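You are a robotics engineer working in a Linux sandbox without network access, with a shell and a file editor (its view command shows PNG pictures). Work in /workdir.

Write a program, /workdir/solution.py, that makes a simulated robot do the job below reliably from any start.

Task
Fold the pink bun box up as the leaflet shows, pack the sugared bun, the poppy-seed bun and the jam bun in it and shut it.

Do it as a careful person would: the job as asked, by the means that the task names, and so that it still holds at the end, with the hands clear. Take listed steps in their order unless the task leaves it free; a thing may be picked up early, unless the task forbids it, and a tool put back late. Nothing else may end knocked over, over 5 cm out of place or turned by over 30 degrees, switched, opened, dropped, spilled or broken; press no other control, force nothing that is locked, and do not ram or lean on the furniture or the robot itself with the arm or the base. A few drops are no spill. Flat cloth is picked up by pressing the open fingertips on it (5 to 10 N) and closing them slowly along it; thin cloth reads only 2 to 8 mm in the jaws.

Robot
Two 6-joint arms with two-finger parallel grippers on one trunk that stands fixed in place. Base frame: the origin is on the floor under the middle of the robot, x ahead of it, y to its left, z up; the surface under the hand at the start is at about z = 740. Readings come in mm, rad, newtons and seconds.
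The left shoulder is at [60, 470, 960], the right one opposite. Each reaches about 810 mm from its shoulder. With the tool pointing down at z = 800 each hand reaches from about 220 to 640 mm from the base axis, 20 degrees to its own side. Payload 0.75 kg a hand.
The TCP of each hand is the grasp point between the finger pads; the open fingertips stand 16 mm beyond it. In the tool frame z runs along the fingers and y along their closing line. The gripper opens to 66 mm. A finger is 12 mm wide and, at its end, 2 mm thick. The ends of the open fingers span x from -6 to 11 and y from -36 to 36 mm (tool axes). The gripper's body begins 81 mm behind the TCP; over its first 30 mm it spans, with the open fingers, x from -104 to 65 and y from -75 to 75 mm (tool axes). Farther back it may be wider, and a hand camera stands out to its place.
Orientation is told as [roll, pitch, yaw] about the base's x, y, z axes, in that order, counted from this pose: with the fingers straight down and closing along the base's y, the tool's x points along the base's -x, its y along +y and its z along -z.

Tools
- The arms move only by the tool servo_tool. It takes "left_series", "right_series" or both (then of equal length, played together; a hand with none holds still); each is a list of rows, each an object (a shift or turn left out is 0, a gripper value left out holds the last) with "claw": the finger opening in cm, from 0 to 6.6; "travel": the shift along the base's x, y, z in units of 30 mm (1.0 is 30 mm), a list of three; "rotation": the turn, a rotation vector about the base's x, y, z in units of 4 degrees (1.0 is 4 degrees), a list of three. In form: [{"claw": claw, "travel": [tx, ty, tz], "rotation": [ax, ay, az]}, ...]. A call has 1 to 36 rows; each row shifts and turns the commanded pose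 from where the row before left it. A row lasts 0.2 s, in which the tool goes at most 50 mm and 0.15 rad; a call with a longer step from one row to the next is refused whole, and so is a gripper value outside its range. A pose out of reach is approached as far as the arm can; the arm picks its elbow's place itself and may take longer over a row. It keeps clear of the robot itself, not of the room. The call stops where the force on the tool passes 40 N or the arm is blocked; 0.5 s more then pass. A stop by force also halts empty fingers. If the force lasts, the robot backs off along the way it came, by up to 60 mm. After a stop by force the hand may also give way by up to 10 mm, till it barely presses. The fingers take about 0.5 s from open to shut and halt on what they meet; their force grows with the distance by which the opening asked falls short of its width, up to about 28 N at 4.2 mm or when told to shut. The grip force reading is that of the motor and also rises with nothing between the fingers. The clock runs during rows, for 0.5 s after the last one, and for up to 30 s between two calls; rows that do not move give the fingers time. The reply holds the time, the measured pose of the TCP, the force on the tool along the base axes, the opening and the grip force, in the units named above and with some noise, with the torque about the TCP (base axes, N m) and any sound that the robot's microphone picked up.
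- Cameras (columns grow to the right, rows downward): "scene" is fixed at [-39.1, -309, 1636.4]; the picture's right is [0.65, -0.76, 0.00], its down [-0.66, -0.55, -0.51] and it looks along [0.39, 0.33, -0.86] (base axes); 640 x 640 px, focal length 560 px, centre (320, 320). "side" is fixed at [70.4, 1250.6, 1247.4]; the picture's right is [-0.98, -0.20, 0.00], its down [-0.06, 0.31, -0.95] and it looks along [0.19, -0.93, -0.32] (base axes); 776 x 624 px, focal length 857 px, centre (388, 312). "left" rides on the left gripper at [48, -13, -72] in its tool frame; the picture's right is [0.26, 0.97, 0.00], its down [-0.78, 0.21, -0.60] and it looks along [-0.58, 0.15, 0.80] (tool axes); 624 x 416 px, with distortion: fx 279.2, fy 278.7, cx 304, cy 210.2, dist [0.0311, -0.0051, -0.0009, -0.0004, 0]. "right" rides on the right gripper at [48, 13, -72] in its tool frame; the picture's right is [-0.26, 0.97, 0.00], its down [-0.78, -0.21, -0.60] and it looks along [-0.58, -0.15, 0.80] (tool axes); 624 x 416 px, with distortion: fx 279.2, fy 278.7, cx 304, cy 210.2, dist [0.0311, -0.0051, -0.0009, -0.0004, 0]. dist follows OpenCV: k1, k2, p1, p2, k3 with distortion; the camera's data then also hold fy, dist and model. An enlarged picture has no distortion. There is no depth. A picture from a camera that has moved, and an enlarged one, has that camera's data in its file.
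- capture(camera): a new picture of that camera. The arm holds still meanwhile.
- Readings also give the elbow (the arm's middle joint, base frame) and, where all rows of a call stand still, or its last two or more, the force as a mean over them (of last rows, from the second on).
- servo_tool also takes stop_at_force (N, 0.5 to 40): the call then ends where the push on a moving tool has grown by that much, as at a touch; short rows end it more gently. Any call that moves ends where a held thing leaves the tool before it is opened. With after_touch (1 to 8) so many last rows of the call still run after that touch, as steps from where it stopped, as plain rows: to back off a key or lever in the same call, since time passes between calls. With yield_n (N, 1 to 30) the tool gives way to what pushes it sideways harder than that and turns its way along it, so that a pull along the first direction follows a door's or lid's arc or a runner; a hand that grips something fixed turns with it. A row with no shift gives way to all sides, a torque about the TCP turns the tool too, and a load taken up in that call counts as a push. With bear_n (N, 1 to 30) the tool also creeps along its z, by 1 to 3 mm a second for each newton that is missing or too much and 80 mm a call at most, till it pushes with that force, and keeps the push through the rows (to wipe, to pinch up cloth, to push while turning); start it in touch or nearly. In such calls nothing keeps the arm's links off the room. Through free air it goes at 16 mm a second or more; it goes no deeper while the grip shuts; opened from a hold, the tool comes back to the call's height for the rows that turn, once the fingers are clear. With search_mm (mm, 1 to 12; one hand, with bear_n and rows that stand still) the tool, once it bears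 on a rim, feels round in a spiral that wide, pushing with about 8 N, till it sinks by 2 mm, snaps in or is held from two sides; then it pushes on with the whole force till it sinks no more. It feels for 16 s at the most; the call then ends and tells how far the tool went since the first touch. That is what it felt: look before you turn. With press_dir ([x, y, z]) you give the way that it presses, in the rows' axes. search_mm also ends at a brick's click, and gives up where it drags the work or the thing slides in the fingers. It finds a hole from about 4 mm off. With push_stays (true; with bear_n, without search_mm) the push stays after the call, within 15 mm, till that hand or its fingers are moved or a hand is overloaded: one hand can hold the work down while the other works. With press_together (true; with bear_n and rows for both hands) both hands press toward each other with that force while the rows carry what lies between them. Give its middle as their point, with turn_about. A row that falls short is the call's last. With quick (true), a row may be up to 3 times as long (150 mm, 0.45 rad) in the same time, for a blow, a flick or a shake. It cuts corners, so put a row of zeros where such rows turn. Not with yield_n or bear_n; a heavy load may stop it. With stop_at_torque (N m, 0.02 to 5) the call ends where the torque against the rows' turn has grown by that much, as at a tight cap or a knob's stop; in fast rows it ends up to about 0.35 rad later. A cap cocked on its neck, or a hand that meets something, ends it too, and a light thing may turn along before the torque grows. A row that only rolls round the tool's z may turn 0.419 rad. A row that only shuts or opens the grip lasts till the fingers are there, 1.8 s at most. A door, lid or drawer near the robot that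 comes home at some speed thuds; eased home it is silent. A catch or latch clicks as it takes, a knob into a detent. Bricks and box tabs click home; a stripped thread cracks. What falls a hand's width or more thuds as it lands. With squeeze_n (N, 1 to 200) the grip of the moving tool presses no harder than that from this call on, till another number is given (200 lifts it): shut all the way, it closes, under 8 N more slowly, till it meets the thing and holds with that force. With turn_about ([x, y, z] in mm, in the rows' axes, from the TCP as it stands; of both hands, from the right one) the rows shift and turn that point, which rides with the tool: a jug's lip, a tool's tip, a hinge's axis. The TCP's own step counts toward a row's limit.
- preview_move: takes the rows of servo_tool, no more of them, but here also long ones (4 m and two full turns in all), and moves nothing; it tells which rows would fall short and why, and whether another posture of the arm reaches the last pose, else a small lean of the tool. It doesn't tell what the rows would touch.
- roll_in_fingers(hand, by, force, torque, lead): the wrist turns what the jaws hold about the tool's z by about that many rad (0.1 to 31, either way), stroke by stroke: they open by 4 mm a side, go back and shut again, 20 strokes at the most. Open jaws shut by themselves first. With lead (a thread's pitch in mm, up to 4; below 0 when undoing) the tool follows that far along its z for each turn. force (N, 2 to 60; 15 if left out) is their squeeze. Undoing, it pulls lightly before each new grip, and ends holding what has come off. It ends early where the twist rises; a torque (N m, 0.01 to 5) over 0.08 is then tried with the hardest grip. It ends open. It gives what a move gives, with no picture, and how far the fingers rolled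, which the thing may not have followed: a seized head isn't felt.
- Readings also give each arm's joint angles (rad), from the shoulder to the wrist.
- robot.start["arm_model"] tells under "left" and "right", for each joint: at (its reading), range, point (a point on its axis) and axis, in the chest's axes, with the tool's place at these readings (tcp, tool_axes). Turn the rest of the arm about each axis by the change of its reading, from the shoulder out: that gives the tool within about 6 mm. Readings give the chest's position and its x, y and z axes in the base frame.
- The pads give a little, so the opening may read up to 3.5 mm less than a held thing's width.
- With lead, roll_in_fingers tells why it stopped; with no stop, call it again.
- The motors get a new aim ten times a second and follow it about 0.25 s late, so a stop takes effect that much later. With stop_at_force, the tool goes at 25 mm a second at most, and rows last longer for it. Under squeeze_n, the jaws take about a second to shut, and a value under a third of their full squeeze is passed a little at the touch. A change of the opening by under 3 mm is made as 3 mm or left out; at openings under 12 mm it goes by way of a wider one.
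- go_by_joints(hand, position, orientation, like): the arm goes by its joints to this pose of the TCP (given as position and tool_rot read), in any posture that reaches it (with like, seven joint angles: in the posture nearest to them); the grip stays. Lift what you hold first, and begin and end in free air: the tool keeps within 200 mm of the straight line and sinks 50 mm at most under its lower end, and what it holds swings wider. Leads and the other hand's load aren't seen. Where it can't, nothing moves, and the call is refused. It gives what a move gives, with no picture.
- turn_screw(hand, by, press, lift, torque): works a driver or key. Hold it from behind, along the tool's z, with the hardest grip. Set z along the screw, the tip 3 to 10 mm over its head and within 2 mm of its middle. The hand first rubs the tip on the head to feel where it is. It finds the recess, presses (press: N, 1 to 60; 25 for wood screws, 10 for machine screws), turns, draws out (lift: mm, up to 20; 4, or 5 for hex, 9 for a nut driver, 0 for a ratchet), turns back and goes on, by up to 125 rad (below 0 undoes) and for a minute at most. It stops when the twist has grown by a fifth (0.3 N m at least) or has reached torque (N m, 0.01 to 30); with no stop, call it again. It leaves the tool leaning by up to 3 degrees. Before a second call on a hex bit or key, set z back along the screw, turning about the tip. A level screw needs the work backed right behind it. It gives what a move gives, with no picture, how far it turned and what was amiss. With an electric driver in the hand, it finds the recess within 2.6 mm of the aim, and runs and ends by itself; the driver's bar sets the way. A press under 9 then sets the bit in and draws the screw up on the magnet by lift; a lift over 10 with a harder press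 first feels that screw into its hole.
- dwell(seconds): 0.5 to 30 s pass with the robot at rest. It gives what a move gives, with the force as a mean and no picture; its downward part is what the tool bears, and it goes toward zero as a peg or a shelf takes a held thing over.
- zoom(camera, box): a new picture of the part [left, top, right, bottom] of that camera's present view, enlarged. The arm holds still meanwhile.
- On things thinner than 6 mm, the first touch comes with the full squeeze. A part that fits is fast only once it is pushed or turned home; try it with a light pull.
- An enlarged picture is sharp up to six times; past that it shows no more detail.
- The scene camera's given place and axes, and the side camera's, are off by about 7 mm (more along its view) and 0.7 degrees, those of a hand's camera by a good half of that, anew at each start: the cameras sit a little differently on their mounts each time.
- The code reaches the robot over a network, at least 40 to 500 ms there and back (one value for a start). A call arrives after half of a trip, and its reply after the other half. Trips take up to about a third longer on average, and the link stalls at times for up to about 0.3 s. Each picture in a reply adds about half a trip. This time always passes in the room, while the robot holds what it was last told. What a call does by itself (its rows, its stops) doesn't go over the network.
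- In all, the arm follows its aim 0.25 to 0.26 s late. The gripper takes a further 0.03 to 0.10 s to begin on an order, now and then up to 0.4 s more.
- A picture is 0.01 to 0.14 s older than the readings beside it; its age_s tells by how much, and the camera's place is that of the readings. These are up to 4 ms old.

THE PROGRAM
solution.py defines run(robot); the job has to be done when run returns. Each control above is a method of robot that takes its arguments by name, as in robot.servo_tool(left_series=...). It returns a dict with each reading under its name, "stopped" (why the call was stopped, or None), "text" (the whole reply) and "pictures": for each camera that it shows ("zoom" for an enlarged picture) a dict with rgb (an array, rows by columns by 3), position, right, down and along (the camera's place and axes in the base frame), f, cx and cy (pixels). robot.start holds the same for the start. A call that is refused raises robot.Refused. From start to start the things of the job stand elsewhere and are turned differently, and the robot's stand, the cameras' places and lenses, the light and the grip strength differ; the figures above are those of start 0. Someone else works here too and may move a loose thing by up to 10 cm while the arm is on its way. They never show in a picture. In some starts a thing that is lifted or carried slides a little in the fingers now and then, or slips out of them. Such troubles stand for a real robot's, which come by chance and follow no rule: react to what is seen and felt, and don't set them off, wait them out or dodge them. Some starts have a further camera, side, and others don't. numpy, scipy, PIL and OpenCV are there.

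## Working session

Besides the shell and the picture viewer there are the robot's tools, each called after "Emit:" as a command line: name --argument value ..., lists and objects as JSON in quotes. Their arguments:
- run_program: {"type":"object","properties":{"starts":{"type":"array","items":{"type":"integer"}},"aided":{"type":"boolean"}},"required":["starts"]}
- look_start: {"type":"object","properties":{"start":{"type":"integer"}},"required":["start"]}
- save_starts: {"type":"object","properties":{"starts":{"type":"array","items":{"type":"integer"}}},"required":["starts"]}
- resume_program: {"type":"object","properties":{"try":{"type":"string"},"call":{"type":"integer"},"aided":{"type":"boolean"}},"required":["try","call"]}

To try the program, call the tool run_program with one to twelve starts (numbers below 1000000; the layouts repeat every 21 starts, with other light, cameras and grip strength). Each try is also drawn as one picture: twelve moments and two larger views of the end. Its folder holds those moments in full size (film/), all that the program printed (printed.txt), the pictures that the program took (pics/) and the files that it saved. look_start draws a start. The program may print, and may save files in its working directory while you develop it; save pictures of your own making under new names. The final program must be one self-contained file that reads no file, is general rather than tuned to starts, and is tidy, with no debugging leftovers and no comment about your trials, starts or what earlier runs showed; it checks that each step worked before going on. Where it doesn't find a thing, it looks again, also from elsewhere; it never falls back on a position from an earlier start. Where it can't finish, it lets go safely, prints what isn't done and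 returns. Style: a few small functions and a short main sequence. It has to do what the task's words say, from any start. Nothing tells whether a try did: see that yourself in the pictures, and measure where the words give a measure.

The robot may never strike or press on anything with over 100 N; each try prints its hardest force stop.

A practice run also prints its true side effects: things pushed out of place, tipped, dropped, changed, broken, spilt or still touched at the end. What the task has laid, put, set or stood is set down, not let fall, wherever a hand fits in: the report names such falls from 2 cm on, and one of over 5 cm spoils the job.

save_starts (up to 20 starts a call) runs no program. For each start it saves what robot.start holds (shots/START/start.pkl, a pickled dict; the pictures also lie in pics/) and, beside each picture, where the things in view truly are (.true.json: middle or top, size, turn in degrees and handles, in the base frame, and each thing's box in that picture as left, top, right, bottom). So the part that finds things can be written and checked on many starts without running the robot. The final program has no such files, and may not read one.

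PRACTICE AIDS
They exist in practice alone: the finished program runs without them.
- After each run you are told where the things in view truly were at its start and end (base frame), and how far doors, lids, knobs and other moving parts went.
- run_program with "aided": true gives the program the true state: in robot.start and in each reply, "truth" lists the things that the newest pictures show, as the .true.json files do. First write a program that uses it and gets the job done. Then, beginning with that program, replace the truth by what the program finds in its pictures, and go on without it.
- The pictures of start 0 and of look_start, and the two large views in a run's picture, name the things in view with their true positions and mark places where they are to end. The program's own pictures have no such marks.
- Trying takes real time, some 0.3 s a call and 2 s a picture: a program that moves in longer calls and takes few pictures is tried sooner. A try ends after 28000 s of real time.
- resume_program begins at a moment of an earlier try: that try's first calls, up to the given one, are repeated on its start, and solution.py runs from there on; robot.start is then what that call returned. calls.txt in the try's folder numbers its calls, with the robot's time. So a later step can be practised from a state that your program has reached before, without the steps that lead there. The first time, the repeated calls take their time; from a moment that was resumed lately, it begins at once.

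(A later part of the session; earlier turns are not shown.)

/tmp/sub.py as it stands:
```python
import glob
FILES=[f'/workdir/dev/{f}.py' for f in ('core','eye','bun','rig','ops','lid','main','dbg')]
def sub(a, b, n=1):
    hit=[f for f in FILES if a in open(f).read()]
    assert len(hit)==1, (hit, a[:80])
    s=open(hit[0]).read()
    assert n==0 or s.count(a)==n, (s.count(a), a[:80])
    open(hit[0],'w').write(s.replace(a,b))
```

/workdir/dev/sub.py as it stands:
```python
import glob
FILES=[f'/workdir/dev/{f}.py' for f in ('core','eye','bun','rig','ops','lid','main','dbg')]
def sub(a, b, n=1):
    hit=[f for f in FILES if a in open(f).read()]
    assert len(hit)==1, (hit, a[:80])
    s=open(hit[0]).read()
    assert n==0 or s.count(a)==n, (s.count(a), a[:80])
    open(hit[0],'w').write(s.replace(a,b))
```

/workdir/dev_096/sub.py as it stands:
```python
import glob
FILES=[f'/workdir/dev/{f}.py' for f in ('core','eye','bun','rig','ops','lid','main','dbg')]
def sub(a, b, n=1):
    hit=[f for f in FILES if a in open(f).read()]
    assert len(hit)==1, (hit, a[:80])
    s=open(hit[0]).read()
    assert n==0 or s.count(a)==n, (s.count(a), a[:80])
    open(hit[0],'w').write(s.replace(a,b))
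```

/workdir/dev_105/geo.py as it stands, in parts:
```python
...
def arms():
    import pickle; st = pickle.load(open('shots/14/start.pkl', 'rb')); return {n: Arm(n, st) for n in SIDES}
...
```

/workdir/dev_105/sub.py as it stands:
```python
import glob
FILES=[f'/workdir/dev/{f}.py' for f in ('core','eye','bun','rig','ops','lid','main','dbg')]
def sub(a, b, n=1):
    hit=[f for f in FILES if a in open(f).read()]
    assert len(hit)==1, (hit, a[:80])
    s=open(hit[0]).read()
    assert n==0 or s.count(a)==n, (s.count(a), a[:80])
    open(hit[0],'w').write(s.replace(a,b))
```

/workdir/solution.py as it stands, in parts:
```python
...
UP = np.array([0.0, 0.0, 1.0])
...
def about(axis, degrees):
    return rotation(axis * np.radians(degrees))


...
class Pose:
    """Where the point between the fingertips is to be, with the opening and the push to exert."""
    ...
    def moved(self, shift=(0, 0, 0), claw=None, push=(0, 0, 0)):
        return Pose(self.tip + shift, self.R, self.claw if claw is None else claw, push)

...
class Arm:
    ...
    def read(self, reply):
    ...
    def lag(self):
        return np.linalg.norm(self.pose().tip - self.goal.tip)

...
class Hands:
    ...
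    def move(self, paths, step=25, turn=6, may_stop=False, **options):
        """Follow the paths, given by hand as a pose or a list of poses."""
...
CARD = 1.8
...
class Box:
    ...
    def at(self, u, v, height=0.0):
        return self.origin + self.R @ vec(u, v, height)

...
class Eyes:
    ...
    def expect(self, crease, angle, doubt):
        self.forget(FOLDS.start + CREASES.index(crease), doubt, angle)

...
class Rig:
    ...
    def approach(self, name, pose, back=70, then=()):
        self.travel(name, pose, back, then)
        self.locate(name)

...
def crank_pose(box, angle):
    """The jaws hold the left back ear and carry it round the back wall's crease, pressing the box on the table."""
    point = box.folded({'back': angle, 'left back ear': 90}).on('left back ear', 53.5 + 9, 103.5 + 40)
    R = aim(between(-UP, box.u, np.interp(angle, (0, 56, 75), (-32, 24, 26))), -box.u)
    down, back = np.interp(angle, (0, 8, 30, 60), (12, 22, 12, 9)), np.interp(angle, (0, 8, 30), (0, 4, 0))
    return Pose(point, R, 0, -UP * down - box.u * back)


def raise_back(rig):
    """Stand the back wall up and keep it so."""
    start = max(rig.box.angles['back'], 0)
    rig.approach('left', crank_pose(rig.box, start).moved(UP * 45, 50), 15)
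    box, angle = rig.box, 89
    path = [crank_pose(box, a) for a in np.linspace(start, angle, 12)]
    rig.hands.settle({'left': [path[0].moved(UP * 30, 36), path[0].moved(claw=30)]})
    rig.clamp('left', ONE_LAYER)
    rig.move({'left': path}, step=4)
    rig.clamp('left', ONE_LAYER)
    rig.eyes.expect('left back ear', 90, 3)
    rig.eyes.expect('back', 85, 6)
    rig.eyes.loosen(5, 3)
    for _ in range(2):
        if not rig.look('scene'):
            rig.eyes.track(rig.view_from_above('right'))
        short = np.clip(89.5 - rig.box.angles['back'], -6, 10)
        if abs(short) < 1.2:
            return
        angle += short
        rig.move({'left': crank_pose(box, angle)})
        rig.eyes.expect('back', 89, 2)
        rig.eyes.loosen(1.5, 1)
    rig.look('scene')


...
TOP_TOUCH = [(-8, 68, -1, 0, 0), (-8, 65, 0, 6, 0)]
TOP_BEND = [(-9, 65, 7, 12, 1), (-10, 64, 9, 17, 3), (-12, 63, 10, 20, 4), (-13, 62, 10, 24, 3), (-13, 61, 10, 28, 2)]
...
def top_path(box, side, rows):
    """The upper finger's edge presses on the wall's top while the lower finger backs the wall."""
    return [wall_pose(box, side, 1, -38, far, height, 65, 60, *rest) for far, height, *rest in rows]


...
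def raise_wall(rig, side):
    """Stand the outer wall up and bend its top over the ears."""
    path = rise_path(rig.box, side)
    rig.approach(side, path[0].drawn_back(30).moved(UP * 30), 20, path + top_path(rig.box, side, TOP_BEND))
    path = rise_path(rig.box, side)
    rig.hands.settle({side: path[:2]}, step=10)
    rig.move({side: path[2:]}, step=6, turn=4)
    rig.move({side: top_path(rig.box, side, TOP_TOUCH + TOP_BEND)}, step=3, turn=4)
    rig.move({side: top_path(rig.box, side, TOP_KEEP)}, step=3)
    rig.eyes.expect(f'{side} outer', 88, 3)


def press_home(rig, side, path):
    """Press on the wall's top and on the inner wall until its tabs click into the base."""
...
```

```bash
cd /workdir; cat mk.sh; cat sm.sh; cat dev/dbg.py
```

```text
#!/bin/bash
# mk.sh 'python lines' [run-folder step]
cat dev/core.py dev/eye.py dev/bun.py dev/rig.py dev/ops.py dev/lid.py dev/main.py > final.py
cat final.py dev/dbg.py > solution.py; echo -e "$1" >> solution.py
if [ -n "$2" ]; then python3 - "$2" "$3" <<'P'
import sys,base64,glob,pickle
d=glob.glob(f'runs/{sys.argv[1]}')[0];b=open(f'{d}/ck_{sys.argv[2]}.pkl','rb').read()
open('solution.py','a').write(f"\nRESUME = {base64.b64encode(b)!r}\n")
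print(d,'call',pickle.loads(b)['calls'])
P
fi
python3 -m py_compile solution.py
#!/bin/bash
date; for r in runs/$1_*; do echo "== $r $(grep -c '^OK' $r/log.txt) $(grep '^OK' $r/log.txt | tail -1 | sed 's/.*|//') misses $(grep -c 'look<' $r/log.txt)"; grep "TROUBLE\|STOP\|FAILED\|MOVED\|FAULT\|Error\|GAVE" $r/log.txt | grep -v "held thing left" | cut -c1-${W:-150}; done
python3 - $1 <<'P'
import glob, collections, sys
D=collections.defaultdict(list)
for f in glob.glob(f'runs/{sys.argv[1]}_*/margins.txt'):
    for l in open(f):
        k,w,n,a,b,c,call=l.split(); D[k,w,n].append((float(a),float(b),float(c),f.split('/')[1][9:],call))
for key,v in sorted(D.items()):
    m=[min(v,key=lambda r:r[i]) for i in range(3)]
    if m[0][0]<(8 if key[0]=='rows' else 4) or m[2][2]<2:
        print(*key,len(v),'| reach',m[0][0],m[0][3:],'| stand',m[2][2],m[2][3:])
P


# ---------------------------------------------------------------- dev only
import pickle, time, sys, base64, traceback
from PIL import Image
np.set_printoptions(precision=0, suppress=True, linewidth=220)
LOG = open('log.txt', 'w'); TRACE = open('trace.txt', 'w')
def trace(*a): print(*a, file=TRACE, flush=True)
def log(*a): print(*a, file=LOG, flush=True); trace(*a)
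QUIET = ('.png', 'stops so far', 'stopped in row', 'taken', 'joints allow', 'of its own')
SHORT = {'front wall': 'front', 'back wall': 'back', 'tuck flap': 'tuck'}
def ab(k): return ''.join(w[0] for w in k.split()) if ' ' in k else k
class Spy:
    def __init__(s, robot):
        s._r = robot; s.start = robot.start; s.Refused = robot.Refused; s.truth = {}; s.n = 0; s.calls = 0; s.t = 0; s.fresh = []; s.note(robot.start)
    def note(s, r):
        s.t = r.get('time', s.t)
        if 'truth' in r: s.fresh = []
        for t in r.get('truth', []):
            if t['name'] in ('bun platter', 'sugared bun', 'poppy-seed bun', 'jam bun') and t['name'] in s.truth and np.linalg.norm(vec(*t['centre']) - s.truth[t['name']]['centre']) > 3 and (t['name'] == 'bun platter' or s.calls < 550): log('  MOVED', s.calls, t['name'], vec(*s.truth[t['name']]['centre']), vec(*t['centre']))
            k = t['name'].replace('pink bun box', '').strip() or 'box'
            k = SHORT.get(k, k).replace('outer wall', 'outer').replace('wall top', 'top').replace('inner wall', 'inner').replace('lid wing', 'wing')
            s.truth[k] = t; s.fresh.append(k)
        for l in r.get('text', '').split('\n'):
            if l.strip() and not l.startswith(('left_', 'right_', 'time', 'chest', 'truth', '[', '{')) and not any(w in l for w in QUIET) or any(w in l.lower() for w in ('click', 'sound', 'hear')): log('  TEXT', s.t, l[:200])
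        if r.get('stopped'): (trace if 'as much as was asked' in r['stopped'] else log)('  STOP', s.calls, str(r['stopped'])[11:90], *(vec(*r[n + '_wrist_force']) for n in SIDES))
        if 'left_position' in r: s.last = r
        return r
    def __getattr__(s, k):
        def f(**kw):
            s.calls += 1
            return s.note(getattr(s._r, k)(**kw))
        return f
    def folds(s):
        b = s.truth.get('box')
        if not b: return ''
        return f"{vec(*b['centre'])} {b['yaw'] + 90:.0f} t{b['tilt']:.0f} " + ' '.join(f"{ab(k)}{'' if k in s.fresh else '?'}={s.truth[k]['now']:.0f}" for k in CREASES if k in s.truth and abs(s.truth[k]['now']) > 1.5)
    def save(s, name, rgb):
        s.n += 1; Image.fromarray(rgb).save(f'v{s.n:02d}_{name}.png')
    def snap(s, name, p, half=200, cam='scene'):
        c = s.capture(camera=cam)['pictures'][cam]
        d = np.array(p) - c['position']; z = d @ c['along']; k = half * c['f'] / z; Hh, W = c['rgb'].shape[:2]
        u, v = c['cx'] + c['f'] * (d @ c['right']) / z, c['cy'] + c['f'] * (d @ c['down']) / z
        b = [int(max(0, u - k)), int(max(0, v - k * .75)), int(min(W, u + k)), int(min(Hh, v + k * .75))]
        s.save(name, s.zoom(camera=cam, box=b)['pictures']['zoom']['rgb'])
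def overlay(E, pic):
    im = pic.rgb.copy(); box = E.box; view = E.view(pic)
    for i, (_, _, _, o) in enumerate(PANELS.values()):
        P = box.points(np.full(len(o), i), np.c_[o, np.zeros(len(o))])
        if ((P - view[0]) @ view[1][:, 2]).min() > 20: cv2.polylines(im, [np.round(pic.project(P, view) * 8).astype(np.int32)], True, (0, 255, 255), 1, cv2.LINE_AA, 3)
    return im
def where():
    f = sys._getframe(2); out = []
    while f and f.f_code.co_name != 'attempt':
        if f.f_code.co_name not in ('g', '<listcomp>'): out.append(f.f_code.co_name)
        f = f.f_back
    return '<'.join(out[:3])
RIG = [None]
def errs(rig):
    T = rig.robot.truth; b = rig.box
    if 'box' not in T: return str(b.place) + ' ' + ' '.join(f'{ab(k)}={a:.0f}' for k, a in b.angles.items() if abs(a) > 3)
    return f"err{b.place - vec(*T['box']['centre'][:2], T['box']['yaw'] + 90)} " + ' '.join(f"{ab(k)}{a - T[k]['now']:+.0f}" for k, a in b.angles.items() if k in rig.robot.fresh and abs(a - T[k]['now']) > 3.5)
def st(tag, hs):
    rig = RIG[0]; b = rig.box; out = []
    for h in hs:
        a = rig.arms[h]; p = a.pose()
        out.append(f"{h[0]} tip{(p.tip - b.origin) @ b.R} off{(p.tip - a.goal.tip) @ b.R} F{a.force @ b.R} w{a.width}")
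    trace(f' {rig.robot.calls} {tag}', *out, '|', rig.robot.folds())
def wrap(cls, name, after):
    f = getattr(cls, name)
    def g(self, *a, **kw):
        r = f(self, *a, **kw); after(self, r, where(), *a); return r
    setattr(cls, name, g)
wrap(Hands, 'move', lambda s, r, w, paths: st(w, paths))
wrap(Hands, 'grip', lambda s, r, w, name, *a: st('grip<' + w, [name]))
def after_track(s, r, w, pic, *a):
    (trace if r else log)(f'   {s.robot.calls} look<{w}', pic.camera, r, s.good, '/', s.shown, f's{s.stray}', errs(RIG[0]))
    if not r and s.robot.n < 12: s.robot.save(f'{s.robot.calls}{pic.camera}', overlay(s, pic))
wrap(Eyes, 'track', after_track)
_init = Trouble.__init__
def t_init(self, *a):
    _init(self, *a); self.where = where()
Trouble.__init__ = t_init
_withdraw = withdraw
def withdraw(rig):
    e = sys.exc_info()[1]; log('  TROUBLE', rig.robot.calls, getattr(e, 'where', 'REFUSED'), str(e)[:150], '|', rig.robot.folds()); TROUBLES.append(e)
    if len(TROUBLES) < 4: rig.robot.snap('trouble', rig.box.at(0, 0, 70), 260)
    if len(TROUBLES) > MAX_TROUBLES: raise SystemError('too many')
    _withdraw(rig)
_see = see_bun
def see_bun(rig, kind, centre):
    r = _see(rig, kind, centre); T = rig.robot.truth.get(kind + ' bun'); t = vec(*T['centre']) if T else 0
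    log('   bun', kind, t, 'coarse', centre - t, 'fine', None if r is None else r - t, 'inbox', (t - rig.box.origin) @ rig.box.R); return r
import io
DUMPS = [0]
_pinit = Picture.__init__
def p_init(self, data, camera, arm=None):
    _pinit(self, data, camera, arm); self.data = data
Picture.__init__ = p_init
def dump(tag, eyes, pictures, extra):
    ps = []
    for p in pictures:
        b = io.BytesIO(); Image.fromarray(p.rgb).save(b, 'PNG', compress_level=1)
        ps.append(dict(data={k: v for k, v in p.data.items() if k != 'rgb'}, png=b.getvalue(), camera=p.camera, q=p.q, reading=p.reading))
    DUMPS[0] += 1; r = eyes.robot
    pickle.dump(dict(x=eyes.x, P=eyes.P, pictures=ps, extra=extra, truth=r.truth, fresh=r.fresh, calls=r.calls, last={k: v for k, v in r.last.items() if k != 'pictures'}), open(f'd{DUMPS[0]:02d}_{tag}.pkl', 'wb'))
_search = Eyes.search
def search(self, pictures, reach, turn, creases=()):
    who = sys._getframe(1).f_code.co_name
    if who in ('review', 'locate') or who == 'check' and REVIEW_ALL: dump(who, self, pictures, creases)
    t = time.process_time(); r = _search(self, pictures, reach, turn, creases)
    (trace if who in ('check', 'find_blank') else log)(f'   SEARCH<{who} {self.robot.calls} {time.process_time() - t:.0f}s', self.box.place, errs(RIG[0])); return r
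Eyes.search = search
REVIEW_ALL = False
MARG = open('margins.txt', 'w')
def slack(arm, q):
    p, R, J, pts = arm.forward(q)
    return np.linalg.norm(LINKS[1]) + 300 - 1 - np.linalg.norm(pts[4] - arm.shoulder), np.degrees(np.minimum(q - JOINT_LOW, JOINT_HIGH - q)[[0, 1, 3, 4, 5]].min())
def stand_room(poses): return min(np.maximum(P[:, 0] - STAND_FRONT, P[:, 2] - STAND_TOP).min() for P in (p.tip + HAND_CORNERS @ p.R.T for p in poses))
_rows = Arm.rows
def rows(self, poses):
    q, out = self.q, []
    try:
        for p in poses: q = self.joints_for(p, q); out.append(slack(self, q))
        print('rows', where(), self.name, *np.min(out, 0).round(), round(stand_room(poses)), RIG[0].robot.calls, file=MARG, flush=True)
    except Trouble: pass
    return _rows(self, poses)
Arm.rows = rows
_fir = Rig.first_in_reach
def fir(self, name, paths):
    paths = list(paths); i = _fir(self, name, paths); arm = self.arms[name]; best = 8
    for path in paths[i:i + 8]:
        while best < 30 and arm.posture([path[0].drawn_back(70), *path], best + 3) is not None: best += 3
    print('first', where(), name, best - 8, i, round(stand_room(paths[i])), self.robot.calls, file=MARG, flush=True); return i
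Rig.first_in_reach = fir
_travel = Rig.travel
def travel(self, name, pose, back=70, then=()):
    way = [pose.drawn_back(back), pose, *then]; best = -3
    while best < 15 and self.arms[name].posture(way, best + 3) is not None: best += 3
    print('travel', where(), name, best, 99, round(stand_room(way)), self.robot.calls, file=MARG, flush=True); return _travel(self, name, pose, back, then)
Rig.travel = travel
TROUBLES = []; MAX_TROUBLES = 4; UNTIL = None; RESUME = None; AFTER = lambda rig: None
def checkpoint(rig, i):
    state = dict(i=i, calls=rig.robot.calls, eyes={k: v for k, v in vars(rig.eyes).items() if k not in ('hands', 'robot')}, truth=rig.robot.truth, last={k: v for k, v in rig.robot.last.items() if k != 'pictures'},
                 rig={k: v for k, v in vars(rig).items() if k not in ('hands', 'robot', 'arms', 'move', 'eyes', 'troubles', 'platter')}, platter=vars(rig.platter),
                 arms={n: {**vars(a), 'goal': vars(a.goal)} for n, a in rig.arms.items()})
    pickle.dump(state, open(f'ck_{i}.pkl', 'wb'))
def run(robot):
    robot = Spy(robot); first = 0
    if RESUME: state = pickle.loads(base64.b64decode(RESUME)); robot.start = state['last']
    rig = RIG[0] = Rig(robot)
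    if RESUME:
        first = state['i'] + 1
        vars(rig.eyes).update(state['eyes']); vars(rig).update(state['rig']); rig.platter = Platter.__new__(Platter); vars(rig.platter).update(state['platter']); rig.locked |= {s for s, k in (('right', 7), ('left', 10)) if first > k}; robot.calls = state['calls']; robot.truth = state['truth']
        for n, a in rig.arms.items(): vars(a).update(state['arms'][n]); a.goal = Pose(**a.goal)
    try:
        for i, (text, step, creases) in enumerate(steps()):
            if i < first: continue
            if not attempt(rig, step, creases): log('FAILED', i, text); break
            log(f'OK {i} c={robot.calls} t={robot.t:.0f}', robot.folds(), '|', errs(rig), *([rig.flat_place, rig.packing_place] if i == 0 else [])); checkpoint(rig, i)
            if REVIEW_ALL: dump('step', rig.eyes, rig.overview(), creases)
            if i == UNTIL: break
        AFTER(rig)
    except Exception:
        log(traceback.format_exc()[-600:] if not isinstance(sys.exc_info()[1], SystemError) else 'GAVE UP')
```

```bash
cd /workdir; cp -r dev dev_112; python3 - <<'E'
exec(open('/workdir/dev/sub.py').read())
sub('''def raise_back(rig):
    """Stand the back wall up and keep it so."""
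    start = max(rig.box.angles['back'], 0)
    rig.approach('left', crank_pose(rig.box, start).moved(UP * 45, 50), 15)
    box, angle = rig.box, 89
    path = [crank_pose(box, a) for a in np.linspace(start, angle, 12)]
''','''def turn_back(rig, degrees):
    """Carry the held back wall a little further round its crease."""
    goal, hinge = rig.arms['left'].goal, rig.box.at(53.5, 0, CARD / 2)
    rig.move({'left': Pose(hinge + about(-rig.box.v, degrees) @ (goal.tip - hinge), goal.R, 0, goal.push)})


# Just short of upright, the lid's wing lets the side wall pass.
BACK_STANDING = 88.5


def raise_back(rig):
    """Stand the back wall up and keep it so."""
    start = max(rig.box.angles['back'], 0)
    rig.approach('left', crank_pose(rig.box, start).moved(UP * 45, 50), 15)
    path = [crank_pose(rig.box, angle) for angle in np.linspace(start, 89, 12)]
''')
sub('''        short = np.clip(89.5 - rig.box.angles['back'], -6, 10)
        if abs(short) < 1.2:
            return
        angle += short
        rig.move({'left': crank_pose(box, angle)})
        rig.eyes.expect('back', 89, 2)
''','''        short = np.clip(BACK_STANDING - rig.box.angles['back'], -6, 10)
        if abs(short) < 1.2:
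            return
        turn_back(rig, short)
        rig.eyes.expect('back', BACK_STANDING, 2)
''')
sub('''    rig.move({side: path[2:]}, step=6, turn=4)
    rig.move({side: top_path(rig.box, side, TOP_TOUCH + TOP_BEND)}, step=3, turn=4)
''','''    rig.move({side: path[2:]}, step=6, turn=4)
    for _ in range(2):
        if side == 'right' and rig.arms[side].lag() > 6:
            turn_back(rig, -2.5)
            rig.move({side: path[-2:]}, step=6, turn=4)
    rig.move({side: top_path(rig.box, side, TOP_TOUCH + TOP_BEND)}, step=3, turn=4)
''')
sub('''    """Stand the outer wall up and bend its top over the ears."""''','''    """Stand the outer wall up and bend its top over the ears. If it catches on the lid, the back wall gives way."""''')
E
./mk.sh 'MAX_TROUBLES = 3\nUNTIL = 7\n_run = run\ndef run(robot):\n    global BACK_STANDING\n    BACK_STANDING = (85.5, 87, 92.5, 93.5)[int(abs(sum(robot.start["left_position"]) * 10 + 0.5)) % 4]; log("BACK", BACK_STANDING); _run(robot)'; tail -8 solution.py
```

```text
    except Exception:
        log(traceback.format_exc()[-600:] if not isinstance(sys.exc_info()[1], SystemError) else 'GAVE UP')
MAX_TROUBLES = 3
UNTIL = 7
_run = run
def run(robot):
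    global BACK_STANDING
    BACK_STANDING = (85.5, 87, 92.5, 93.5)[int(abs(sum(robot.start["left_position"]) * 10 + 0.5)) % 4]; log("BACK", BACK_STANDING); _run(robot)
```

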